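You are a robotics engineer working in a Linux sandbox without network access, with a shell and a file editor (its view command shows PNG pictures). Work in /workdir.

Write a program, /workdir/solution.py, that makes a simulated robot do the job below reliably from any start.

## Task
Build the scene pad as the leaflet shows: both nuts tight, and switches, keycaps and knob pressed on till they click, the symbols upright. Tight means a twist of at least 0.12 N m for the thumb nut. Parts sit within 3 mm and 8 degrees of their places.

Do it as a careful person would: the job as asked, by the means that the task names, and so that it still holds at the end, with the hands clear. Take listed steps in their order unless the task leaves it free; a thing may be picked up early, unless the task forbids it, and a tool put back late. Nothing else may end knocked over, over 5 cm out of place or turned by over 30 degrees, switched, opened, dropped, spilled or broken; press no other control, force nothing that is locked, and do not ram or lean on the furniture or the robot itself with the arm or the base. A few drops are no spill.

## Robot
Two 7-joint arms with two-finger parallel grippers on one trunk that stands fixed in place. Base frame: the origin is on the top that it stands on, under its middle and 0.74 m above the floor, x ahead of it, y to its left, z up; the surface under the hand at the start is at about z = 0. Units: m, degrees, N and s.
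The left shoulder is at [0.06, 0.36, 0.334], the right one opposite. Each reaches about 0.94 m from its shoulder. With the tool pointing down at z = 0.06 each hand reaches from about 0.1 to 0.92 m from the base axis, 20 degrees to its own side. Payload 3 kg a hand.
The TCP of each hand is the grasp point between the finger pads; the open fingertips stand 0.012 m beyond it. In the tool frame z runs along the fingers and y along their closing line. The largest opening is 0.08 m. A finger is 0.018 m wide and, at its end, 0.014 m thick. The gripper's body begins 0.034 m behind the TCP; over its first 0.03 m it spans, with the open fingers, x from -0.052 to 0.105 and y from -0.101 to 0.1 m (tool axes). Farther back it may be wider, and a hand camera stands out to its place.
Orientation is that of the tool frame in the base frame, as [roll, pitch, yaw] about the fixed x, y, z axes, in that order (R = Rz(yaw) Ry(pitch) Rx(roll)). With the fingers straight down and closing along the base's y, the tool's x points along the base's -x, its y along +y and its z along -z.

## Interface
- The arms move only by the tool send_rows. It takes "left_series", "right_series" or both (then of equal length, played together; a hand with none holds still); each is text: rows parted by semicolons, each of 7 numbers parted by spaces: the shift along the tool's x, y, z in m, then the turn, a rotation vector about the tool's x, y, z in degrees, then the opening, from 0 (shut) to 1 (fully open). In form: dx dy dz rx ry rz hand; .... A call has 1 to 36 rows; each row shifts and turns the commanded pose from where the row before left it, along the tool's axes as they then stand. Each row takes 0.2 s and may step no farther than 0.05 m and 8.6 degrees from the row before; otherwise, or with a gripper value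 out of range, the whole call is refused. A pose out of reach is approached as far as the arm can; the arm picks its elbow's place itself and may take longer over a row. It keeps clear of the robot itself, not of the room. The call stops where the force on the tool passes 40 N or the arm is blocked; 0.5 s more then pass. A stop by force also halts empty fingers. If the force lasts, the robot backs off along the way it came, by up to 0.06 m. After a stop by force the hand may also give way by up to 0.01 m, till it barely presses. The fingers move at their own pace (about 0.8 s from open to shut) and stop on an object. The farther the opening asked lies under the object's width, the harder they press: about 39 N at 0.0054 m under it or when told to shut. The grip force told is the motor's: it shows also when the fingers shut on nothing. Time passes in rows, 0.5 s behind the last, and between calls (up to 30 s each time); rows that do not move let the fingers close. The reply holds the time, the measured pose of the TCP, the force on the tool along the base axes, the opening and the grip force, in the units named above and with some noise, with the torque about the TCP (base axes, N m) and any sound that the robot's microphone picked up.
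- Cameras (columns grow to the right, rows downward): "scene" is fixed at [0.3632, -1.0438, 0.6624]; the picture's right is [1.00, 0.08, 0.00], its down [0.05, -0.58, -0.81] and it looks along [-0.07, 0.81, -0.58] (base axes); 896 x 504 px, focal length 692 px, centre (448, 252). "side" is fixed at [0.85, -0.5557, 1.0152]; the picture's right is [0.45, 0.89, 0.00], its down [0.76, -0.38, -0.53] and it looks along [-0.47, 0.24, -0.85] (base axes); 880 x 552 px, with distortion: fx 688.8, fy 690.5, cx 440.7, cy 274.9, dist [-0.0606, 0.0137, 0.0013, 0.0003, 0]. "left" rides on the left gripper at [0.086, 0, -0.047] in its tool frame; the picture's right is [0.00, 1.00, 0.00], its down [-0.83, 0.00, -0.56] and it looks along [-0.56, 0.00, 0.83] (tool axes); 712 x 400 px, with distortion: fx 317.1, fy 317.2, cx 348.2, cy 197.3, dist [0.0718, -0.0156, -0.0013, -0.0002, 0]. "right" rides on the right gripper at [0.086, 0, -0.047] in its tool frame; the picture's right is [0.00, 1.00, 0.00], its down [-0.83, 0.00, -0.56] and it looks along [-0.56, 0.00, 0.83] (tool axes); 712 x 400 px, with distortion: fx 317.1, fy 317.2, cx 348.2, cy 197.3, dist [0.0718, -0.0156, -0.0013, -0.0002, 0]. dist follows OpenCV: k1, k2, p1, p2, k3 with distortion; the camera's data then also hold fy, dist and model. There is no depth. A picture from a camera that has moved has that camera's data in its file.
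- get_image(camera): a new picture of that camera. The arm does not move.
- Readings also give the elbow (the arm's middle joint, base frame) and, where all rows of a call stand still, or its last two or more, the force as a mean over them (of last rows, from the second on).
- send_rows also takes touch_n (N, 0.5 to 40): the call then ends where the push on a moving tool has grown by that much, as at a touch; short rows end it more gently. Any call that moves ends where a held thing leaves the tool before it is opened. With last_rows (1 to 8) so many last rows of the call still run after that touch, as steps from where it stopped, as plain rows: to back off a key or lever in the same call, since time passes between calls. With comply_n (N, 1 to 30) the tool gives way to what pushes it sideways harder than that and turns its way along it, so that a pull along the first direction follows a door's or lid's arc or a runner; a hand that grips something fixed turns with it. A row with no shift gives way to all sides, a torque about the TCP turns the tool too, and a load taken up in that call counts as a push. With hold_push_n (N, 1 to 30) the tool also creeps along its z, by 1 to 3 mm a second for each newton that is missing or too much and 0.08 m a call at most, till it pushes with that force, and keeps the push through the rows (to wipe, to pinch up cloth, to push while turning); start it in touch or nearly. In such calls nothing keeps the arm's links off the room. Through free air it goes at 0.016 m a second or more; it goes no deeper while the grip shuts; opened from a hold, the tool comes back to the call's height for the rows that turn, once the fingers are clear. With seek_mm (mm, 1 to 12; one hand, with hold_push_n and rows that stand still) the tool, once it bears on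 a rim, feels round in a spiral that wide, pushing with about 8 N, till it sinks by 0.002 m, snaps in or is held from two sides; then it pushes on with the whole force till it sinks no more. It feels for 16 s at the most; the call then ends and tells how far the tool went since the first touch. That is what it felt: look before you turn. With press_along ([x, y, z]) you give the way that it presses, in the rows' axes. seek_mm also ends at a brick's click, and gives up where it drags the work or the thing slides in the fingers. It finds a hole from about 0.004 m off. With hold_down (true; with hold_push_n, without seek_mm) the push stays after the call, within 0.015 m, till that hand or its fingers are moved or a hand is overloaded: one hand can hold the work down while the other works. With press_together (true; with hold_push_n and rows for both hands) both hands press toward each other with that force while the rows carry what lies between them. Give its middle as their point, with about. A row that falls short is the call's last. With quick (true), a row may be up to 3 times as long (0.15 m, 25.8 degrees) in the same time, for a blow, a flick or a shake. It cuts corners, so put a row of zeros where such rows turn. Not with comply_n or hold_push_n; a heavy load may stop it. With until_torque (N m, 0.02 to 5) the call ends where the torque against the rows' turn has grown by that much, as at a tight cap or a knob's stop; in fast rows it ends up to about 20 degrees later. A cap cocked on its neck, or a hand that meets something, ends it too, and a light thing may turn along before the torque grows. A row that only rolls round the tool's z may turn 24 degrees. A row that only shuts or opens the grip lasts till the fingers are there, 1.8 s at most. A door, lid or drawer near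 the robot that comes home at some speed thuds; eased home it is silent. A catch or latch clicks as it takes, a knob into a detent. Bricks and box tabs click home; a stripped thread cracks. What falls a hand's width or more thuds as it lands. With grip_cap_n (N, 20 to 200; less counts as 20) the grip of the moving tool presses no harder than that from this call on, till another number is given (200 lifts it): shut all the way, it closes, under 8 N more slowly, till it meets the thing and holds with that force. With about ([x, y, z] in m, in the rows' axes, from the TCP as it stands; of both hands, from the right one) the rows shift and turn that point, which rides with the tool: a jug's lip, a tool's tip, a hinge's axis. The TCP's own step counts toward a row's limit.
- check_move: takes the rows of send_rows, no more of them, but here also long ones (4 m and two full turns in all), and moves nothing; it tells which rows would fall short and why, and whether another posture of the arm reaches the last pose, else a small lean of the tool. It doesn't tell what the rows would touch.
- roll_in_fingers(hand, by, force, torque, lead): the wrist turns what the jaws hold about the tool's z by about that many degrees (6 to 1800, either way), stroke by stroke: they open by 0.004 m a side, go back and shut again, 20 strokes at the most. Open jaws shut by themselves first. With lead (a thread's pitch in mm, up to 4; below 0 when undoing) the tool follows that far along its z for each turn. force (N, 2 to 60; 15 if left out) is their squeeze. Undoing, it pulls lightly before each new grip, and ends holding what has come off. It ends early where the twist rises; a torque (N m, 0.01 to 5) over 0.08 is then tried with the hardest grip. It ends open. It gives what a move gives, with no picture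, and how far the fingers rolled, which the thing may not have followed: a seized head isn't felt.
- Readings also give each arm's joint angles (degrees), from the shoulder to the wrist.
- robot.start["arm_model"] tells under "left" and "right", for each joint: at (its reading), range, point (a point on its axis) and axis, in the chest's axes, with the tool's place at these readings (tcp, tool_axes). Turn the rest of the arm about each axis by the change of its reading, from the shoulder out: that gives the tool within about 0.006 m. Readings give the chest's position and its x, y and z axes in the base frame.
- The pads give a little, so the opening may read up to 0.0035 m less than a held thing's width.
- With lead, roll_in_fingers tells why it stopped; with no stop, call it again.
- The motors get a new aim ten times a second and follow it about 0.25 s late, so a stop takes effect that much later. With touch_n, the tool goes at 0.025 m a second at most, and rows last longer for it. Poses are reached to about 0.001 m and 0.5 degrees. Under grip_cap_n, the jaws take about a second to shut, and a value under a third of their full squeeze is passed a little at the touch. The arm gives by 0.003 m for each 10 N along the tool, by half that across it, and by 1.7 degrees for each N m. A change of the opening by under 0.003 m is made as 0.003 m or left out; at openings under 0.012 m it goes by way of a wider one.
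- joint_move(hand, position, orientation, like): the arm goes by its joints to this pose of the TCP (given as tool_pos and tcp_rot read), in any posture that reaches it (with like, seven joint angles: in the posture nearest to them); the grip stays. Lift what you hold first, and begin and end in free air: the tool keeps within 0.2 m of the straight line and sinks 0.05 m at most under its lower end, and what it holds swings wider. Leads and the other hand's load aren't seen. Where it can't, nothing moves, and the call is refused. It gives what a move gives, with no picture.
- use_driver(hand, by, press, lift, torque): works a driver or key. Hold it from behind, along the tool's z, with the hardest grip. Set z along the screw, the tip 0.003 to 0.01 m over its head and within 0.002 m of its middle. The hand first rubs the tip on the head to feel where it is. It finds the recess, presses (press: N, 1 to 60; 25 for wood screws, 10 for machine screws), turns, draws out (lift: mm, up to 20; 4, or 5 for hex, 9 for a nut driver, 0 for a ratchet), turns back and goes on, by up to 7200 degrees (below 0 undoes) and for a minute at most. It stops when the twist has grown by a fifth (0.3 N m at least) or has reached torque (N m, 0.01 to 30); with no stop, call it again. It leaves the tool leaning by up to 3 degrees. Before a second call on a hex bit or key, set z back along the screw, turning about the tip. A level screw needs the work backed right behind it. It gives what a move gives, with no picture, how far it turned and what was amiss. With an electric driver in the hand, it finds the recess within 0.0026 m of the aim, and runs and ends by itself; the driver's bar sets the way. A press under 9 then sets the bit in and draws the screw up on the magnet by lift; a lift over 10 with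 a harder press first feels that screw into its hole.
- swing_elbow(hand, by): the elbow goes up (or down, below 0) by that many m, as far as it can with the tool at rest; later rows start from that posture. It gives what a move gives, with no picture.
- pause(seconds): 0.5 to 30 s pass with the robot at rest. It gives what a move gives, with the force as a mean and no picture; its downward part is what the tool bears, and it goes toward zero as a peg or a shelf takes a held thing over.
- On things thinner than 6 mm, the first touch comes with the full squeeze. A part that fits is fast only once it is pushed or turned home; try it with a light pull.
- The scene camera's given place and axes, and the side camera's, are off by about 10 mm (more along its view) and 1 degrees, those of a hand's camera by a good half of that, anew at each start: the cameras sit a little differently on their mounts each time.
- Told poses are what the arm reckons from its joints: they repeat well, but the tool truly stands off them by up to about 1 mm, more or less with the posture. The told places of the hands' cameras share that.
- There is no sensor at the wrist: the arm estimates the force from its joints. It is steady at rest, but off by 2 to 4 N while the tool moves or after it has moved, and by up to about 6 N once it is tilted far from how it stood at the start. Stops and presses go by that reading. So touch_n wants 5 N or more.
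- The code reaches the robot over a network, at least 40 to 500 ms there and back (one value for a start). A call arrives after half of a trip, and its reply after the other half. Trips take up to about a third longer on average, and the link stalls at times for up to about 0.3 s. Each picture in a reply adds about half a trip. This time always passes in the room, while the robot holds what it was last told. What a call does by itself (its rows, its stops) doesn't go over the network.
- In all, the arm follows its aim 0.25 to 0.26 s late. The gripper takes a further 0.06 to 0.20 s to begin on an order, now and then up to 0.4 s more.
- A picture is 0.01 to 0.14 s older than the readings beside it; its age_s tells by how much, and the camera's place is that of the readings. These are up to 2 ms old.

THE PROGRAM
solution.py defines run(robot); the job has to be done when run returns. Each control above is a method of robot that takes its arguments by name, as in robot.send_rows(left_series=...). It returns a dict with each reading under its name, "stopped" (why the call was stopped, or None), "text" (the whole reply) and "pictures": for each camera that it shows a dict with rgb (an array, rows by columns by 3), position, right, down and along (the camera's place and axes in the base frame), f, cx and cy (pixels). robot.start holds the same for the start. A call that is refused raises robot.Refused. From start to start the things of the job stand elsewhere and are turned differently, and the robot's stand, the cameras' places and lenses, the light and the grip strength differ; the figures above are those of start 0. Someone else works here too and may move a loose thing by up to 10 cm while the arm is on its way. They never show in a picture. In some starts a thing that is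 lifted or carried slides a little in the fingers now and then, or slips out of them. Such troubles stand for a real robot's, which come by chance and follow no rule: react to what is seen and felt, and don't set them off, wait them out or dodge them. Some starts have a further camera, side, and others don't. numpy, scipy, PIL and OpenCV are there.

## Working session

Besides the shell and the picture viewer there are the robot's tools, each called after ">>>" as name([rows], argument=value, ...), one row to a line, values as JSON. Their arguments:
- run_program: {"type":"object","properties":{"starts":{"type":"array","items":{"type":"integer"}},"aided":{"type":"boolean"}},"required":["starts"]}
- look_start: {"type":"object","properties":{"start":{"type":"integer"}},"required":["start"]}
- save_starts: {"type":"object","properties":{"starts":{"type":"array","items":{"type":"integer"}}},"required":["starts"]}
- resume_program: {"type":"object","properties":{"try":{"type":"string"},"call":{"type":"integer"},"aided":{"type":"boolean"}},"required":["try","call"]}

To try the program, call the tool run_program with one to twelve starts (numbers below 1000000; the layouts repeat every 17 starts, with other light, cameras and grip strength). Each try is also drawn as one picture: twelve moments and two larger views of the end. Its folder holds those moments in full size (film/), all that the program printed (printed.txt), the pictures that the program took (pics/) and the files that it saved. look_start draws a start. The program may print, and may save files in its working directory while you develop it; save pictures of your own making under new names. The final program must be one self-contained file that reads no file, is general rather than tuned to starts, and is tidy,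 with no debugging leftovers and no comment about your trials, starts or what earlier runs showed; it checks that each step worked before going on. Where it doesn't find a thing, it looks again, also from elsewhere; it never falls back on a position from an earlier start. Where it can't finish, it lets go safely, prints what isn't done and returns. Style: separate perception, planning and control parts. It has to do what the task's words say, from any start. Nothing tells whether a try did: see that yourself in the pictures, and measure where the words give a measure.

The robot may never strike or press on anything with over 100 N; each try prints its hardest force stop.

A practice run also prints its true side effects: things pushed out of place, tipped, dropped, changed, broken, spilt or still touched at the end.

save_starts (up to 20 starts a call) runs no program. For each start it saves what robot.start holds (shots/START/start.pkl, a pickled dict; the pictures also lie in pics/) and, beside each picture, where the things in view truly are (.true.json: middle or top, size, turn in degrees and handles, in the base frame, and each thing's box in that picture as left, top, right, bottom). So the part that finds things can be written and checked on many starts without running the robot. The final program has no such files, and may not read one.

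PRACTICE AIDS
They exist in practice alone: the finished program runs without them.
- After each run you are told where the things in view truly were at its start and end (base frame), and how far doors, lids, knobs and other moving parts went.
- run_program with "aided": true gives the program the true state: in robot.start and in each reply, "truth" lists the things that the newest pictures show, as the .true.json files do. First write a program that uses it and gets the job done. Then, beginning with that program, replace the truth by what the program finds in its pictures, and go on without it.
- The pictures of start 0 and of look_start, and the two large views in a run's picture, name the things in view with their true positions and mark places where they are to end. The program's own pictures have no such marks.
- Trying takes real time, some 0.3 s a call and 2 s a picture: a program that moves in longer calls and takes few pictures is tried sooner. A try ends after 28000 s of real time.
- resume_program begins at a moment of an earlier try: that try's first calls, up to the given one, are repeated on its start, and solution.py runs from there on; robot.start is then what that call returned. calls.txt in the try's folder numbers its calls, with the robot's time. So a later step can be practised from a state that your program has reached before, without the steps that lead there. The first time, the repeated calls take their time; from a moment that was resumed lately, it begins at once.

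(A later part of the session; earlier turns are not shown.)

```bash
cd /workdir; cat src/g_hand.py
```

```text
# ======================================================================================================
# Control
# ======================================================================================================

class Setback(Exception):
    """Something didn't work this time; the job looks again and goes on from what it sees."""


class NoWay(Setback):
    """An arm can't get to where it is wanted."""


class Dropped(Setback):
    """A part slipped out of the fingers."""


class Link:
    """The calls to the robot, its newest readings and the clicks that it has heard."""

    def __init__(self, robot):
        self.robot, self.readings, self.clicks = robot, robot.start, 0

    def call(self, name, **arguments):
        reply = getattr(self.robot, name)(**arguments)
        if "time_s" in reply:
            self.readings = reply
        self.clicks += any(sound in str(reply.get("heard", "")) for sound in ("snap", "click"))
        return reply


STILL = np.zeros(6)
STIFFNESS = 3600                                            # N a metre, of the arm along the tool


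def steps_between(start, end, stride):
    gap = untwist(inv(start) @ end)
    count = max(1, int(np.ceil(max(norm(gap[:3]) / stride, norm(gap[3:]) / 8) - 1e-6)))
    poses = [blend(start, end, k / count) for k in range(count + 1)]
    return [untwist(inv(a) @ b) for a, b in zip(poses, poses[1:])]


class Arm:
    """One arm with its gripper and camera. Its poses are those that follow from the camera's told place."""

    def __init__(self, link, side):
        self.link, self.side = link, side
        self.chain = Chain(side, link.readings["arm_model"][side]["range"])
        self.camera_fix = np.eye(4)
        self.reading_fix = np.eye(4)
        self.aim, self.opening = self.pose, FULL_OPENING
        self.kind = self.held = None                        # what the fingers hold, and its pose in the tool frame
        self.held_gap = 0.0

    def read(self, name):
        return np.array(self.link.readings[f"{self.side}_{name}"], float)

    @property
    def q(self):
        return self.read("joint angles")

    @property
    def gap(self):
        return float(self.read("finger_gap"))

    @property
    def pose(self):
        turned = Rotation.from_euler("xyz", self.read("tcp_rot"), degrees=True)
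        return self.reading_fix @ frame(self.read("tool_pos"), turned.as_matrix())

    @property
    def load(self):
        return NO_LOAD if self.kind is None else load_of(self.kind, self.held)

    @property
    def push(self):
        return self.read("force")[2]

    def look(self):
        view = View(self.link.call("get_image", camera=self.side)["pictures"][self.side], self.camera_fix)
        view.tool = view.told @ inv(MOUNT)
        self.reading_fix = view.tool @ inv(self.pose) @ self.reading_fix
        for finger in finger_corners(self.gap):
            view.hide(apply(view.tool, finger))
        return view

    def play(self, steps, **options):
        """Runs the steps as rows. Tells whether they ran to their end; if not, the aim is where the tool got."""
        for first in range(0, len(steps), 36):
            batch = steps[first:first + 36]
            rows = "; ".join(" ".join(f"{value:.6f}" for value in (*step, self.opening / FULL_OPENING)) for step in batch)
            reply = self.link.call("send_rows", **{f"{self.side}_series": rows}, **options)
            ran = not reply["stopped"] and "out of reach" not in reply["text"]
            self.aim = reduce(np.matmul, map(twist, batch), self.aim) if ran else self.pose
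            self.check_hold()
            if not ran:
                return False
        return True

    def check_hold(self):
        """Notices when the fingers close further on what they hold, and raises if they shut on nothing."""
        if self.kind and self.gap < self.held_gap - 1.5 * MM:
            self.link.call("pause", seconds=0.6)
            self.held_gap = self.gap
            if self.gap < 1.5 * MM:
                kind, self.kind = self.kind, None
                raise Dropped(f"the {kind.name} slipped out of the fingers")

    def move(self, target, stride=0.04):
        if not self.play(steps_between(self.aim, target, stride) + [STILL]):
            if norm(place_of(self.pose) - place_of(target)) > 6 * MM:
                raise Setback(f"the {self.side} hand was stopped on its way")

    def rise(self, height, stride=0.04):
        self.move(raised(self.aim, height), stride)

    def steer(self, target, tolerance=0.25 * MM, lever=0.03):
        """Comes down on the target again and again, till the joints' friction leaves the fingertips on it."""
        for attempt in range(6):
            miss = untwist(inv(self.pose) @ target)
            astray = norm((tips_of(target) - tips_of(self.pose))[:2]) + lever * np.radians(abs(miss[5]))
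            if astray < tolerance * (1 + 0.15 * attempt) and abs(miss[2]) < 1.5 * MM and norm(miss[3:5]) < 0.9:
                return
            aim = self.aim @ twist(miss * (0.7 if attempt else 1.0))
            above = raised(aim, 4 * MM)
            if not self.play(steps_between(self.aim, above, 0.02) + [STILL] + steps_between(above, aim, 2 * MM) + [STILL]):
                raise Setback(f"the {self.side} hand was stopped while lining up")

    def touch(self, height, force=5.0):
        """Sinks slowly till the TCP is at that height or something bears it. Tells whether it touched."""
        start = self.aim
        steps = steps_between(start, raised(start, min(0.0, height - self.pose[2, 3])), 1.2 * MM)
        if self.play(steps + [STILL], touch_n=force):
            return False
        self.aim = raised(start, self.pose[2, 3] - start[2, 3])
        return True

    def press(self, force, until_click=True):
        """Pushes down step by step, up to the force, and lets up again. Tells whether it clicked, and the height reached."""
        clicks, idle = self.link.clicks, min(self.push, 2.0)
        for _ in range(25):
            step = np.clip((force - self.push + idle) / STIFFNESS, 0.5 * MM, 1.5 * MM)
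            ran = self.play(steps_between(self.aim, raised(self.aim, -step), step) + [STILL] * 2)
            if not ran or self.push - idle > force - 1.5 or (until_click and self.link.clicks > clicks):
                break
        height = self.pose[2, 3]
        self.rise(max(0.0, self.push - idle - 3) / STIFFNESS, 3 * MM)
        return self.link.clicks > clicks, height

    def grip(self, opening):
        self.opening = opening
        self.play([STILL], grip_cap_n=40)

    def screw(self, degrees, pitch, torque):
        """Turns what is between the fingers, stroke by stroke. Tells why it stopped early, if it did."""
        reply = self.link.call("roll_in_fingers", hand=self.side, by=degrees, lead=pitch / MM, torque=torque, force=40)
        self.aim, self.opening = self.pose, self.gap
        return reply["stopped"] or ""

    def swing(self, q):
        """Goes by the joints to a posture, in shorter legs if need be; tells whether the robot took the orders."""
        target, start = self.chain.tool(q), self.q
        angles = Rotation.from_matrix(target[:3, :3]).as_euler("xyz", degrees=True)
        try:
            reply = self.link.call("joint_move", hand=self.side, position=place_of(target).tolist(),
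                                   orientation=angles.tolist(), like=np.asarray(q, float).tolist())
        except self.link.robot.Refused:
            return np.abs(q - start).max() > 40 and self.swing((start + q) / 2) and self.swing(q)
        if reply["stopped"]:
            self.aim = self.pose
            self.check_hold()
            raise Setback(f"the {self.side} arm was stopped on its way")
        self.aim = self.reading_fix @ target
        self.check_hold()
        return True

    def travel(self, room, goal, dice):
        """Goes to a posture along a free route; a part is carried low and gently where that can be done."""
        way = room.straight_way(self, goal, self.load) if self.kind else None
        if way and self.play([untwist(inv(a) @ b) for a, b in zip(way, way[1:])] + [STILL]):
            if np.abs(goal - self.q).max() < 25 or self.swing(goal):
                return
        for _ in range(3):
            start = self.q
            if np.abs(goal - start).max() < 1:
                return
            for route in itertools.islice(room.routes(self, goal, self.load, dice), 8):
                way = [start] + route
                if all(self.swing(q) for a, b in zip(way, way[1:]) for q in legs(self.chain, a, b)):
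                    return
                if np.abs(self.q - start).max() > 1:
                    break
        raise NoWay(f"the {self.side} arm found no way")
```

```bash
cd /workdir; cat src/a_head.py src/b_sight.py
```

```text
"""Builds the scene pad with two arms, guided by the hand cameras.

The file has five parts: the product and rigid motions, perception, planning, control, and the job.
Lengths are in m and angles in degrees; poses are 4x4 matrices in the base frame unless named otherwise.
"""
import copy
import itertools
from collections import namedtuple
from contextlib import suppress
from functools import cached_property, partial, reduce

import cv2
import numpy as np
from numpy.linalg import inv, norm
from scipy.ndimage import gaussian_filter1d
from scipy.spatial import ConvexHull
from scipy.spatial.distance import cdist
from scipy.spatial.transform import Rotation

MM = 1e-3
SIDES = ("left", "right")

# ======================================================================================================
# The product. Pad frame: origin on the table under the base's middle, x to the right and y to the back
# as the leaflet's view from above shows it (the orange stripe is at the front).
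# ======================================================================================================

DECK_Z = 14 * MM
BOARD_THICK = 1.6 * MM
PLATE_THICK = 5 * MM
PLATE_Z = DECK_Z + BOARD_THICK + PLATE_THICK
SHEET = (160 * MM, 58 * MM)                                 # length and width of both board and plate
STUDS = [(-70 * MM, 12 * MM), (70 * MM, 12 * MM)]
STUD_TOP = 34 * MM
SHAFT = (38 * MM, 0.0)
SHAFT_TOP = 37 * MM
KEYS = {
    "record": (-42 * MM, 17.5 * MM), "play": (-18 * MM, 17.5 * MM), "pause": (6 * MM, 17.5 * MM),
    "stop": (-42 * MM, -17.5 * MM), "plus": (-18 * MM, -17.5 * MM), "minus": (6 * MM, -17.5 * MM),
}
SWITCH_Z = PLATE_Z - 5 * MM                                 # underside of a switch that is home
LEAFLET_WIDTH, LEAFLET_HEIGHT, LEAFLET_LEAN, LEAFLET_DEPTH = 0.42, 0.265, 0.134, 0.193


# ======================================================================================================
# Rigid motions
# ======================================================================================================

def frame(position=(0.0, 0.0, 0.0), rotation=np.eye(3)):
    pose = np.eye(4)
    pose[:3, :3], pose[:3, 3] = rotation, position
    return pose


def shift(x=0.0, y=0.0, z=0.0):
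    return frame((x, y, z))


def turn(axis, degrees):
    """Rotation about "x", "y" or "z"; an array of angles gives an array of poses."""
    angle = np.radians(degrees)
    i, j = {"x": (1, 2), "y": (2, 0), "z": (0, 1)}[axis]
    pose = np.tile(np.eye(4), np.shape(angle) + (1, 1))
    pose[..., i, i] = pose[..., j, j] = np.cos(angle)
    pose[..., j, i], pose[..., i, j] = np.sin(angle), -np.sin(angle)
    return pose


def level(x, y, z=0.0, yaw=0.0):
    return shift(x, y, z) @ turn("z", yaw)


def twist(step):
    """The pose of a shift and a rotation vector, as six numbers."""
    return frame(step[:3], cv2.Rodrigues(np.radians(np.asarray(step[3:6], float)))[0])


def untwist(pose):
    return np.r_[pose[:3, 3], Rotation.from_matrix(pose[:3, :3]).as_rotvec(degrees=True)]


def blend(a, b, share):
    return a @ twist(share * untwist(inv(a) @ b))


def apply(pose, points):
    return np.asarray(points) @ pose[:3, :3].T + pose[:3, 3]


def place_of(pose):
    return pose[:3, 3]


def yaw_of(pose):
    return np.degrees(np.arctan2(pose[1, 0], pose[0, 0]))


def tilt_of(pose):
    return np.degrees(np.arccos(min(1.0, abs(pose[2, 2]))))


def apart(a, b):
    """Level distance between two poses."""
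    return norm(a[:2, 3] - b[:2, 3])


def raised(pose, height):
    return shift(z=height) @ pose


def wrap(degrees, period=360):
    return (degrees + period / 2) % period - period / 2


def unit(vectors):
    return vectors / (norm(vectors, axis=-1, keepdims=True) + 1e-12)


DOWN = turn("y", 180)                                       # fingers down, the camera looking along +x
FINGERTIP = 12.4 * MM                                       # how far the fingers reach beyond the TCP
FULL_OPENING = 0.08


# ======================================================================================================
# Perception: pictures, and models of edges that are fitted to them
# ======================================================================================================

class View:
    """One picture with its lens, the told pose of its camera and the correction of that pose."""

    def __init__(self, picture, fix=np.eye(4), tool=None):
        self.rgb = picture["rgb"].astype(np.float32)
        axes = np.column_stack([picture["right"], picture["down"], picture["along"]])
        self.told = frame(picture["position"], Rotation.from_matrix(axes).as_matrix())
        self.fix, self.tool = fix, tool
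        self.lens = np.array([[picture["f"], 0, picture["cx"]], [0, picture.get("fy", picture["f"]), picture["cy"]],
                              [0, 0, 1]], float)
        self.distortion = np.array(picture.get("dist", np.zeros(5)), float)
        self.hidden = np.zeros(self.rgb.shape[:2], np.uint8)

    @property
    def camera(self):
        return self.told @ self.fix

    def pixels(self, points):
        """Pixels of points given in the camera's frame."""
        x, y = np.moveaxis(points[..., :2] / np.maximum(points[..., 2:], MM), -1, 0)
        k1, k2, p1, p2, k3 = self.distortion
        r2 = np.minimum(x * x + y * y, 2.5)
        gain = 1 + r2 * (k1 + r2 * (k2 + r2 * k3))
        bent = np.stack([x * gain + 2 * p1 * x * y + p2 * (r2 + 2 * x * x),
                         y * gain + p1 * (r2 + 2 * y * y) + 2 * p2 * x * y], -1)
        return bent * np.diag(self.lens)[:2] + self.lens[:2, 2]

    def project(self, points):
        return self.pixels(apply(inv(self.camera), points))

    def sample(self, pixels, image=None):
        pixels = pixels.astype(np.float32)
        return cv2.remap(self.rgb if image is None else image, pixels[..., 0], pixels[..., 1], cv2.INTER_LINEAR,
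                         borderMode=cv2.BORDER_REPLICATE)

    def shows(self, pixels, margin=4):
        size = np.array(self.hidden.shape[::-1])
        inside = ((pixels > margin) & (pixels < size - 1 - margin)).all(-1)
        u, v = np.moveaxis(np.clip(pixels, 0, size - 1).astype(int), -1, 0)
        return inside & (self.hidden[v, u] == 0)

    def hide(self, corners, margin=3):
        """Marks what a convex body, given in the base frame, covers."""
        hull = cv2.convexHull(np.round(np.clip(self.project(corners), -5000, 5000)).astype(np.int32))
        cv2.fillConvexPoly(self.hidden, hull, 1)
        cv2.polylines(self.hidden, [hull], True, 1, 2 * margin)

    def without(self, *bodies):
        view = copy.copy(self)
        view.hidden = self.hidden.copy()
        for corners in bodies:
            view.hide(corners)
        return view

    @cached_property
    def rays(self):
        """Directions, in the camera's frame, of every fourth pixel each way."""
        height, width = self.hidden.shape
        pixels = np.stack(np.meshgrid(np.arange(1.5, width, 4), np.arange(1.5, height, 4)), -1)
        flat = cv2.undistortPoints(pixels.reshape(-1, 1, 2), self.lens, self.distortion).reshape(pixels.shape)
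        return unit(np.dstack([flat, np.ones(flat.shape[:2])]))

    def hide_balls(self, balls, margin):
        middles, radii = apply(inv(self.camera), balls[:, :3]), balls[:, 3] + margin
        distances = norm(middles, axis=1)
        outside = distances > radii
        covered = self.rays @ unit(middles[outside]).T > np.sqrt(1 - (radii / distances)[outside] ** 2)
        self.hidden |= cv2.resize(covered.any(-1).astype(np.uint8), self.hidden.shape[::-1])

    def plan(self, image, points):
        """The image's values at points of the room, and zero where the view doesn't show them."""
        local = apply(inv(self.camera), points)
        pixels = self.pixels(local)
        shown = self.shows(pixels) & (local[..., 2] > 0.02)
        return self.sample(pixels, image) * shown.reshape(shown.shape + (1,) * (image.ndim - 2))

    @cached_property
    def tints(self):
        """For each pixel, against the table's grey: how much lighter, redder than green and yellower than blue."""
        small = self.rgb[2::4, 2::4]
        rays = self.rays @ self.camera[:3, :3].T
        spots = place_of(self.camera) + rays * (self.camera[2, 3] / np.maximum(-rays[..., 2:], 1e-3))
        grey = (np.ptp(small, axis=2) < 0.25 * small.mean(2)) & (small.mean(2) > 55) & (self.hidden[2::4, 2::4] == 0)
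        near = grey & (np.abs(spots[..., :2] - (0.25, 0)) < (0.2, 0.4)).all(-1)
        table = np.median(small[near if near.sum() > 300 else grey if grey.any() else ...].reshape(-1, 3), 0)
        mix = np.array([[1 / 3, 1 / 3, 1 / 3], [1, -1, 0], [0.5, 0.5, -1]])
        return (np.log((self.rgb + 15) / (table + 15)) @ mix.T).astype(np.float32)


# Points on edges, the edges' directions, points on their inner side, and the colour direction in which the
# inner side exceeds the outer.
Edges = namedtuple("Edges", "at along inner hue")

LIGHT = np.ones(3) / 3
DARK = -LIGHT
RED, GREEN, BLUE = np.array([1, -0.5, -0.5]), np.array([-1, 1, 0]), np.array([-1, 0, 1])
ORANGE, YELLOW = -BLUE, np.array([0.5, 0.5, -1])


def join(*sets):
    return Edges(*(np.concatenate(column) for column in zip(*sets)))


def pick(edges, which):
    return Edges(*(column[which] for column in edges))


def moved(pose, edges):
    return Edges(apply(pose, edges.at), edges.along @ pose[:3, :3].T, apply(pose, edges.inner), edges.hue)


def rectangle(length, width, x=0.0, y=0.0, z=0.0):
    """Corners, counterclockwise; the measures are in mm as in all shapes below."""
    return (np.array([[-1, -1, 0], [1, -1, 0], [1, 1, 0], [-1, 1, 0]]) * [length / 2, width / 2, 0] + [x, y, z]) * MM


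def square(side, x=0.0, y=0.0, z=0.0):
    return rectangle(side, side, x, y, z)


def circle(diameter, x=0.0, y=0.0, z=0.0, count=20):
    angle = (np.arange(count) + 0.5) * 2 * np.pi / count
    return (np.c_[np.cos(angle), np.sin(angle), 0 * angle] * diameter / 2 / np.cos(np.pi / count) + [x, y, z]) * MM


def strokes(starts, ends, inner, hue, spacing):
    counts = np.maximum(1, np.round(norm(ends - starts, axis=1) / (spacing * MM))).astype(int)
    k = np.repeat(np.arange(len(starts)), counts)
    share = (np.arange(len(k)) - (np.cumsum(counts) - counts)[k] + 0.5) / counts[k]
    return Edges(starts[k] + share[:, None] * (ends - starts)[k], unit(ends - starts)[k],
                 np.broadcast_to(inner, starts.shape)[k], np.tile(np.array(hue, float), (len(k), 1)))


def outline(corners, hue, spacing, eye=None, inset=0.0):
    """Sides of a level polygon with its inside to the left; with an eye, only those that hide their wall."""
    starts, ends = corners, np.roll(corners, -1, 0)
    along = unit(ends - starts)
    left = np.cross([0, 0, 1.0], along)
    keep = np.ones(len(starts), bool) if eye is None else ((eye - starts) * left).sum(1) > 0
    return strokes((starts + inset * MM * along)[keep], (ends - inset * MM * along)[keep],
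                   ((starts + ends) / 2 + MM * left)[keep], hue, spacing)


def silhouette(low, top, hue, spacing, eye, foot=True):
    """Outline of the convex body between two level polygons, as the eye above it sees it."""
    next_low, next_top = np.roll(low, -1, 0), np.roll(top, -1, 0)
    seen = (np.cross(next_low - low, top - low) * (eye - low)).sum(1) > 0
    flank = seen != np.roll(seen, 1)
    return strokes(np.concatenate([low[seen & foot], top[~seen], low[flank]]),
                   np.concatenate([next_low[seen & foot], next_top[~seen], top[flank]]),
                   (low.mean(0) + top.mean(0)) / 2, hue, spacing)


def in_picture(view, edges):
    """Those of the edges (in the camera's frame) that the view shows, with their pixels and outward normals."""
    pixels = view.pixels(edges.at)
    normals = unit((view.pixels(edges.at + 0.1 * MM * edges.along) - pixels)[:, ::-1] * [1, -1])
    normals *= np.sign(((pixels - view.pixels(edges.inner)) * normals).sum(1))[:, None]
    shown = view.shows(pixels) & (edges.at[:, 2] > 0.02)
    return shown, pixels[shown], normals[shown]


def trace(view, pixels, normals, hues, reach):
    """Offset and strength of the steepest colour step along each normal."""
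    if not len(pixels):
        return np.zeros(0), np.zeros(0)
    offsets = np.arange(-reach - 2, reach + 2.01, 0.25)
    profile = np.einsum("nsc,nc->ns", view.sample(pixels[:, None] + offsets[:, None] * normals[:, None]), hues)
    slope = -4 * gaussian_filter1d(profile, 2.5, axis=1, order=1)[:, 7:-7]
    before, here, after = slope[:, :-2], slope[:, 1:-1], slope[:, 2:]
    peaks = np.where((here >= before) & (here > after), here, 0)
    best = (np.arange(len(pixels)), peaks.argmax(1))
    fine = 0.125 * (before - after)[best] / np.minimum((before - 2 * here + after)[best], -1e-6)
    return offsets[8:-8][best[1]] + np.clip(fine, -0.125, 0.125), peaks[best]


Fit = namedtuple("Fit", "values support count")
FAINT = 3.0                                                 # grey levels a pixel: weaker steps are no edges


def adjust(shape, views, in_camera, spreads, reaches):
    """Finds the values for which in_camera(view, values) lays the shape on the edges in the views.

    The values start at zero and are expected within their spreads; the search narrows through the reaches
    (pixels). The support is the share of the visible edge points that lie on an edge in the end.
    """
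    spreads = np.asarray(spreads, float)
    values = np.zeros(len(spreads))
    for reach in reaches:
        misses, slopes, count = [], [], 0
        for view in views:
            pose = in_camera(view, values * spreads)
            edges = shape(place_of(inv(pose)))
            shown, pixels, normals = in_picture(view, moved(pose, edges))
            offsets, strengths = trace(view, pixels, normals, edges.hue[shown], reach)
            found, count = strengths > FAINT, count + len(pixels)
            nudged = [view.pixels(apply(in_camera(view, (values + 1e-4 * step) * spreads), edges.at[shown][found]))
                      for step in np.eye(len(values))]
            slopes.append(((nudged - pixels[found]) * normals[found]).sum(-1).T / 1e-4)
            misses.append(-offsets[found])
        misses, slopes = np.concatenate(misses), np.concatenate(slopes)
        step = np.zeros(len(values))
        for _ in range(8):
            weights = 4 / (1 + ((misses + slopes @ step) / (0.15 * reach + 0.05)) ** 2)
            step = -np.linalg.solve(slopes.T @ (slopes * weights[:, None]) + np.eye(len(values)),
                                    slopes.T @ (weights * misses) + values)
        values += step
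    return Fit(values * spreads, (np.abs(misses + slopes @ step) < 0.6).sum() / max(count, 1), count)


Sighting = namedtuple("Sighting", "pose support count")
ON_TABLE = (3 * MM, 3 * MM, 0.7 * MM, 0.1, 0.1, 5)
ANYHOW = (3 * MM, 3 * MM, 3 * MM, 3, 3, 3)


def settle(shape, views, guess, spreads=ON_TABLE, reaches=(5, 4, 3, 2, 1.5)):
    """The pose near the guess at which the shape fits the views."""
    fit = adjust(shape, views, lambda view, step: inv(view.camera) @ guess @ twist(step), spreads, reaches)
    return Sighting(guess @ twist(fit.values), fit.support, fit.count)
```

```bash
cd /workdir; cat src/c_shapes.py src/c_spot.py
```

```text
# ------------------------------------------------------------------------------------------------------
# The things' edges as an eye sees them, in frames with the origin under each thing's middle
# ------------------------------------------------------------------------------------------------------

def base_edges(eye):
    return join(outline(rectangle(175.3, 75.7, z=7.4), DARK, 4, eye, 4),
                outline(rectangle(155.7, 43.9, z=14), LIGHT, 4, eye, 1),
                outline(rectangle(160.1, 4.3, y=-34.4, z=8.7), ORANGE, 4))


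def covered_base_edges(eye):
    return join(outline(rectangle(175.3, 75.7, z=7.4), DARK, 4, eye, 4),
                outline(rectangle(160.1, 4.3, y=-34.4, z=8.7), ORANGE, 4))


def leaflet_corners(pose):
    half, depth = LEAFLET_WIDTH / 2, LEAFLET_DEPTH
    return apply(pose, [(x, y, z) for x in (-half, half) for y, z in ((0, 0), (depth, 0), (LEAFLET_LEAN, LEAFLET_HEIGHT))])


def leaflet_edges(eye):
    face = leaflet_corners(np.eye(4))[[0, 3, 5, 2]]
    return strokes(face, np.roll(face, -1, 0), face.mean(0), LIGHT, 12)


def sheet_edges(thickness, hue, eye):
    edges = silhouette(rectangle(160, 58), rectangle(160, 58, z=thickness), hue, 4, eye)
    return pick(edges, (np.abs(edges.at[:, :2]) < np.array(SHEET) / 2 - 4 * MM).any(1))


def board_edges(eye):
    holes = [outline(circle(6, x / MM, y / MM, 1.6, 10)[::-1], GREEN, 3, eye) for x, y in STUDS]
    encoder = silhouette(square(12, 38, 0, 1.6), square(12, 38, 0, 8), -GREEN, 3, eye)
    return join(sheet_edges(1.6, GREEN, eye), encoder, *holes)


def plate_edges(eye):
    holes = [outline(square(14.1, x / MM, y / MM, 5)[::-1], ORANGE, 3, eye, 1.5) for x, y in KEYS.values()]
    holes += [outline(circle(5.5, x / MM, y / MM, 5, 10)[::-1], ORANGE, 3, eye) for x, y in STUDS]
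    return join(sheet_edges(5, ORANGE, eye), outline(square(15.2, 38, 0, 5)[::-1], ORANGE, 3, eye, 1.5), *holes)


def nut_edges(eye):
    return join(silhouette(circle(17.35, z=2.2), circle(17.35, z=11), YELLOW, 3, eye),
                outline(circle(5.5, z=11, count=10), DARK, 3))


def seated_nut_edges(eye):
    return join(silhouette(circle(17.35, z=2.2), circle(17.35, z=11), GREEN, 3, eye, False),
                outline(circle(5, z=12, count=10), BLUE, 3))


def switch_top_edges(eye):
    return join(outline(square(12.7, z=11.3), LIGHT, 1.5, inset=1), outline(square(6.7, z=11.5)[::-1], -RED, 1.5, eye, 0.6))


def switch_edges(eye):
    return join(switch_top_edges(eye), outline(square(15.6, z=4.9)[::-1], DARK, 1.5, eye, 1.5),
                outline(square(13.6, z=1.1)[::-1], LIGHT, 1.5, eye, 1.5))


def seated_switch_edges(eye):
    return join(switch_top_edges(eye), outline(square(15.6, z=5)[::-1], ORANGE, 1.5, eye, 1.5))


PLUS = np.array([(x * c - y * s, x * s + y * c, 10) for c, s in ((1, 0), (0, 1), (-1, 0), (0, -1))
                 for x, y in ((5, -1.5), (5, 1.5), (1.5, 1.5))]) * MM
# For each cap: the hue of its body against grey, the hue of its symbol against its body, and the symbol.
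CAP_LOOKS = {
    "record": (RED, (0, 0.5, 0.5), [circle(8.8, z=10, count=16)]),
    "play": (GREEN, LIGHT, [np.array([(-3, -4.7, 10), (5.6, 0, 10), (-3, 4.7, 10)]) * MM]),
    "pause": (YELLOW, DARK, [rectangle(2.5, 8.6, x, z=10) for x in (-2.3, 2.3)]),
    "stop": (DARK, LIGHT, [square(7.7, z=10)]),
    "plus": (BLUE, LIGHT, [PLUS]),
    "minus": (-GREEN / 2 + BLUE * 0.8, LIGHT, [rectangle(10, 3, z=10)]),
}


def symbol_edges(name, eye):
    _, ink, symbol = CAP_LOOKS[name]
    return join(*(outline(corners, ink, 1.3, inset=0.5) for corners in symbol))


def cap_edges(name, eye):
    return join(silhouette(square(17.6), square(15.2, z=9.4), CAP_LOOKS[name][0], 1.5, eye), symbol_edges(name, eye))


def knob_edges(eye, hue=DARK):
    return silhouette(circle(20), circle(20, z=16), hue, 3, eye)


# A kind of part: its edges, its width between the fingers, its box, the number of turns about its axis that
# leave it the same, and the places of the fingertips on it.
Kind = namedtuple("Kind", "name edges width size turns grips")


def small_kind(name, edges, width, height, turns, tips, sides=4):
    grips = [level(0, 0, tips * MM, yaw) for yaw in np.arange(sides) * 360 / sides]
    return Kind(name, edges, width * MM, np.array([width, width, height]) * MM, turns, grips)


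BOARD = Kind("board", board_edges, 12 * MM, np.array([*SHEET, BOARD_THICK]), 1,
             [level(*SHAFT, 2.8 * MM, yaw) for yaw in (90, -90)])
PLATE = Kind("plate", plate_edges, SHEET[1], np.array([*SHEET, PLATE_THICK]), 1,
             [level(0, 0, 0.5 * MM, yaw) @ shift(-22 * MM) for yaw in (0, 180)])
NUT = small_kind("nut", nut_edges, 17.4, 11, 12, 4.5, 12)
SWITCH = small_kind("switch", switch_edges, 15.6, 15, 4, 3)
KNOB = small_kind("knob", knob_edges, 20, 16, 12, 4, 12)
CAPS = {name: small_kind(name, partial(cap_edges, name), 18, 10, turns, 0.7)
        for name, turns in zip(KEYS, (4, 1, 2, 4, 4, 2))}
SHEET_COLOURS = {"board": "green", "plate": "orange"}

# A place in the pad: the part's edges and pose there, how high over it the part can first touch, and under
# which height it has found its way in.
Seat = namedtuple("Seat", "label kind edges pose entry entered")
SEATS = (
    [Seat("board", BOARD, board_edges, shift(z=DECK_Z), 20 * MM, 12 * MM),
     Seat("plate", PLATE, plate_edges, shift(z=PLATE_Z - PLATE_THICK), 18.4 * MM, 11 * MM)]
    + [Seat(f"{side} nut", NUT, seated_nut_edges, shift(*stud, PLATE_Z), 13.4 * MM, 7.5 * MM)
       for side, stud in zip(SIDES, STUDS)]
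    + [Seat(f"{name} switch", SWITCH, seated_switch_edges, shift(*key, SWITCH_Z), 6 * MM, 3.6 * MM)
       for name, key in KEYS.items()]
    + [Seat(f"{name} cap", CAPS[name], partial(symbol_edges, name), shift(*key, 27.1 * MM), 4 * MM, 4 * MM)
       for name, key in KEYS.items()]
    + [Seat("knob", KNOB, partial(knob_edges, hue=BLUE), shift(*SHAFT, 27 * MM), 10 * MM, 8 * MM)])


def unhidden(edges, eye, corners):
    """Those of the edges that no upright box with these corners hides from the eye."""
    ends = (np.array([corners.min(0), corners.max(0)])[:, None] - edges.at) / (eye - edges.at + 1e-9)
    return pick(edges, np.maximum(ends.min(0).max(1), 0) >= ends.max(0).min(1))


def built_edges(seats, eye):
    """The plate and the small parts on it, in the pad's frame."""
    shaft = box_corners(shift(*SHAFT), (6 * MM, 6 * MM, SHAFT_TOP))
    sets = []
    for seat in (seat for seat in seats[1:] if seat.kind is not NUT):
        edges = moved(seat.pose, seat.edges(eye - place_of(seat.pose)))
        if seat.kind is PLATE:                              # the base's stripe blurs the plate's front edge
            edges = unhidden(pick(edges, edges.at[:, 1] > MM - SHEET[1] / 2), eye, shaft)
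        for other in seats[2:]:
            if other is not seat:
                edges = unhidden(edges, eye, box_corners(other.pose, other.kind.size, 0.3 * MM))
        sets.append(edges)
    return join(*sets)


def box_corners(pose, size, margin=0.0):
    length, width, height = np.asarray(size) / MM + margin / MM * np.array([2, 2, 1])
    return apply(pose, np.r_[rectangle(length, width), rectangle(length, width, z=height)])


# ------------------------------------------------------------------------------------------------------
# Finding things without knowing where they are
# ------------------------------------------------------------------------------------------------------

def ramp(values, low, high):
    return np.clip((values - low) / (high - low), 0, 1).astype(np.float32)


def colour_maps(view):
    light, red, yellow = np.moveaxis(view.tints, -1, 0)
    brightest = cv2.dilate(light, np.ones((9, 9)))
    busy = cv2.blur(brightest - cv2.erode(light, np.ones((9, 9))), (15, 15))
    return {"orange": ramp(red, 0.2, 0.45) * ramp(yellow, 0.3, 0.6),
            "green": ramp(-red, 0.1, 0.3),
            "dark": ramp(-light, 0.25, 0.55) * ramp(np.abs(red), 0.35, 0.2),
            "print": ramp(cv2.blur(brightest, (15, 15)), 0.02, 0.15) * ramp(busy, 0.2, 0.45)}


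def patch(length, width, x=0.0, y=0.0, z=0.0, rim=None):
    """Points that fill a level rectangle, or only its rim; in mm."""
    points = np.stack(np.meshgrid(np.linspace(-0.5, 0.5, 41) * length, np.linspace(-0.5, 0.5, 21) * width, 0), -1)
    points = points.reshape(-1, 3)
    if rim:
        points = points[(np.abs(points[:, :2]) >= np.array([length, width]) / 2 - rim).any(1)]
    return (points + [x, y, z]) * MM


def sheet_stencil(colour, height):
    return [(colour, 1, patch(152, 52, z=height)), (colour, -1, patch(184, 80, z=height, rim=5))]


# Stencils: the colour to look for, whether it speaks for or against the thing, and where.
BASE_STENCIL = [("dark", 1, patch(170, 70, y=1, z=8, rim=6)), ("orange", 0.4, patch(150, 1, y=-34.4, z=8)),
                ("dark", -1, patch(198, 98, z=8, rim=4)), ("orange", -2, patch(150, 50, y=5, z=12))]
LEAFLET_STENCIL = (
    [("print", 0.25, patch(400, 20, y=share * LEAFLET_LEAN / MM, z=share * LEAFLET_HEIGHT / MM))
     for share in (0.1, 0.35, 0.6, 0.85)]
    + [("print", -0.4, patch(400, 20, y=-40))]
    + [("print", -0.2, patch(20, 20, x, 0.35 * LEAFLET_LEAN / MM, 0.35 * LEAFLET_HEIGHT / MM)) for x in (-245, 245)])


def ground(middle, half, cell):
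    """A square grid of points on the table."""
    steps = np.arange(-half, half, cell)
    return np.stack(np.meshgrid(steps + middle[0], steps + middle[1], 0), -1)[:, :, 0]


def best_match(views, stencil, middle, half, cell, yaws):
    """The level pose within the square at which the stencil suits the views best, and its score (about 1)."""
    grid, maps = ground(middle, half, cell), [colour_maps(view) for view in views]
    layers = []
    for colour, _, points in stencil:
        spots = grid + [0, 0, points[0, 2]]
        seen = sum(view.plan(np.ones(view.hidden.shape, np.float32), spots) for view in views)
        layers.append(sum(view.plan(own[colour], spots) for view, own in zip(views, maps)) / np.maximum(seen, 1))
    reach = int(max(norm(points[:, :2], axis=1).max() for _, _, points in stencil) / cell) + 1
    best, best_score = None, -np.inf
    for yaw in yaws:
        score = 0
        for layer, (_, weight, points) in zip(layers, stencil):
            kernel = np.zeros((2 * reach + 1,) * 2, np.float32)
            columns, rows = np.round(apply(turn("z", yaw), points)[:, :2] / cell).astype(int).T + reach
            np.add.at(kernel, (rows, columns), weight / len(points))
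            score = score + cv2.filter2D(layer, -1, kernel, borderType=cv2.BORDER_CONSTANT)
        if score.max() > best_score:
            best, best_score = level(*grid[np.unravel_index(score.argmax(), score.shape)], yaw), score.max()
    return best, best_score


def find_leaflet_and_base(views):
    """Their poses from views of the whole table; None for one that isn't seen."""
    leaflet, score = best_match(views, LEAFLET_STENCIL, (0.3, 0), 0.7, 0.012, range(0, 360, 5))
    if score < 0.6:
        return None, None
    leaflet = settle(leaflet_edges, views, leaflet, (0.02, 0.02, 0.2 * MM, 0.01, 0.01, 4), (14, 10, 7, 5, 4)).pose
    sightings = []
    for view in (view.without(leaflet_corners(leaflet)) for view in views):
        rough, _ = best_match([view], BASE_STENCIL, (0.25, 0), 0.5, 4 * MM, range(0, 360, 5))
        sightings += [settle(base_edges, [view], rough @ turn("z", yaw), (0.01, 0.01, 0.2 * MM, 0.01, 0.01, 4), (4, 3, 2, 1.5))
                      for yaw in (0, 180)]
    base = max(sightings, key=lambda sighting: sighting.support * sighting.count)
    return leaflet, base.pose if base.support > 0.5 else None


def camera_fix_and_base(views, guess):
    """The correction of the camera's told pose, and the base's pose, on which all the views agree; or None."""
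    fit = adjust(base_edges, views, lambda view, x: inv(view.told @ twist(x[:6])) @ guess @ twist(x[6:]),
                 [6 * MM] * 3 + [0.6] * 3 + [0.01, 0.01, MM, 0.1, 0.1, 3], (30, 25, 20, 15, 10, 8, 5, 3, 2, 2))
    if len(views) >= 4 and fit.support > 0.6:
        return twist(fit.values[:6]), guess @ twist(fit.values[6:])


Blob = namedtuple("Blob", "place name distance")
HUES = {"minus": -56, "plus": -113, "play": 164, "record": 30, "pause": 80}


def name_by_colour(tints):
    """What a small thing seems to be, from the tints of a patch that covers it."""
    light, red, _ = np.sort(tints, 0).T
    _, *colour = tints[np.argsort(-norm(tints[:, 1:], axis=1))[:40]].mean(0)
    hue, depth = np.degrees(np.arctan2(colour[1], colour[0])), norm(colour)
    darkest, lightest = light[:30].mean(), light[-15:].mean()
    if depth > 0.38:
        name = min(HUES, key=lambda name: abs(wrap(HUES[name] - hue)))
        return "nut" if name == "pause" and (hue < 77 or depth < 0.88) else name
    if red[-6:].mean() > 0.17:
        return "switch"
    if darkest < -0.72 and lightest > 0.08:
        return "stop"
    return "knob" if depth < 0.15 and darkest < -0.15 and lightest > 0.05 else None


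def blobs(view):
    """The small things that stand alone on the table in this view."""
    eye, cell = place_of(view.camera), 2 * MM
    grid = ground(eye, min(1.6 * eye[2], 0.4), cell) + [0, 0, 8 * MM]
    tints = view.plan(cv2.GaussianBlur(view.tints, (0, 0), max(0.5, 0.4 * cell * view.lens[0, 0] / eye[2])), grid)
    shown = view.plan(np.ones(view.hidden.shape, np.uint8), grid)
    table = cv2.medianBlur(np.clip(128 + 100 * tints, 0, 255).astype(np.uint8), 31) / np.float32(100) - 1.275
    tints = (tints - table) * shown[..., None]
    energy = cv2.GaussianBlur(norm(tints * np.float32([0.6, 1, 0.7]), axis=2), (0, 0), 1.0)
    lumps = cv2.GaussianBlur(np.minimum(energy, 0.35), (0, 0), 2.8)
    peaks = (lumps == cv2.dilate(lumps, np.ones((11, 11)))) & (lumps > 0.1) & (norm(table[..., 1:], axis=2) < 0.15)
    peaks &= cv2.erode(shown, np.ones((13, 13)), borderValue=0) > 0
    spokes = np.arange(5, 15)[:, None, None] * circle(2, count=24)[:, :2] / MM
    found = []
    for row, column in zip(*np.nonzero(peaks)):
        alone = view.sample(spokes + [column, row], energy).min(0).max() < 0.75 * min(lumps[row, column], 0.2)
        name = name_by_colour(tints[row - 6:row + 7, column - 6:column + 7].reshape(-1, 3))
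        if alone and name:
            found.append(Blob(grid[row, column] * [1, 1, 0], name, norm(grid[row, column] - eye)))
    return found


def sweep(shape, view, guess, reach, yaws):
    """Poses within the level reach of the guess at which the shape lies best on edges: one for each yaw, best first."""
    offsets = ground((0, 0), reach, MM).reshape(-1, 3)
    middle = place_of(guess) + [0, 0, 8 * MM]
    slides = (view.project(middle + offsets) - view.project(middle))[:, None]
    smooth = cv2.GaussianBlur(view.rgb, (0, 0), 0.8)
    found = []
    for yaw in yaws:
        pose = guess @ turn("z", yaw)
        edges = shape(place_of(inv(pose) @ view.camera))
        shown, pixels, normals = in_picture(view, moved(inv(view.camera) @ pose, edges))
        if shown.any():
            steps = np.subtract(*(view.sample(pixels + slides + way * normals, smooth) for way in (-1.5, 1.5)))
            scores = np.tanh((steps * edges.hue[shown]).sum(-1) / 25).mean(1)
            found.append((scores.max(), frame(offsets[scores.argmax()]) @ pose))
    return [pose for _, pose in sorted(found, key=lambda item: -item[0])] or [guess]


def locate(kind, view, guess, reach=5 * MM, yaws=(-8, 0, 8)):
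    """The pose of a part that the view shows within a few millimetres and degrees of the guess."""
    if kind.name in SHEET_COLOURS:
        return settle(kind.edges, [view], guess, (6 * MM, 6 * MM, 5 * MM, 4, 4, 4), (16, 12, 8, 5, 3, 2, 1.5))
    starts = sweep(kind.edges, view, level(*place_of(guess)[:2], 0, yaw_of(guess)), reach, yaws)[:3]
    return max((settle(kind.edges, [view], start, ON_TABLE, (3, 2, 1.5)) for start in starts),
               key=lambda sighting: sighting.support)


def discover(kind, view, rough):
    """The pose of a part whose place is roughly known, but not how it is turned."""
    if kind.name not in SHEET_COLOURS:
        return locate(kind, view, rough, 15 * MM, np.arange(0, 360 / kind.turns, 10))
    sightings = [locate(kind, view, rough @ turn("z", yaw)) for yaw in (0, 180)]
    return locate(kind, view, max(sightings, key=lambda sighting: sighting.support).pose)
```

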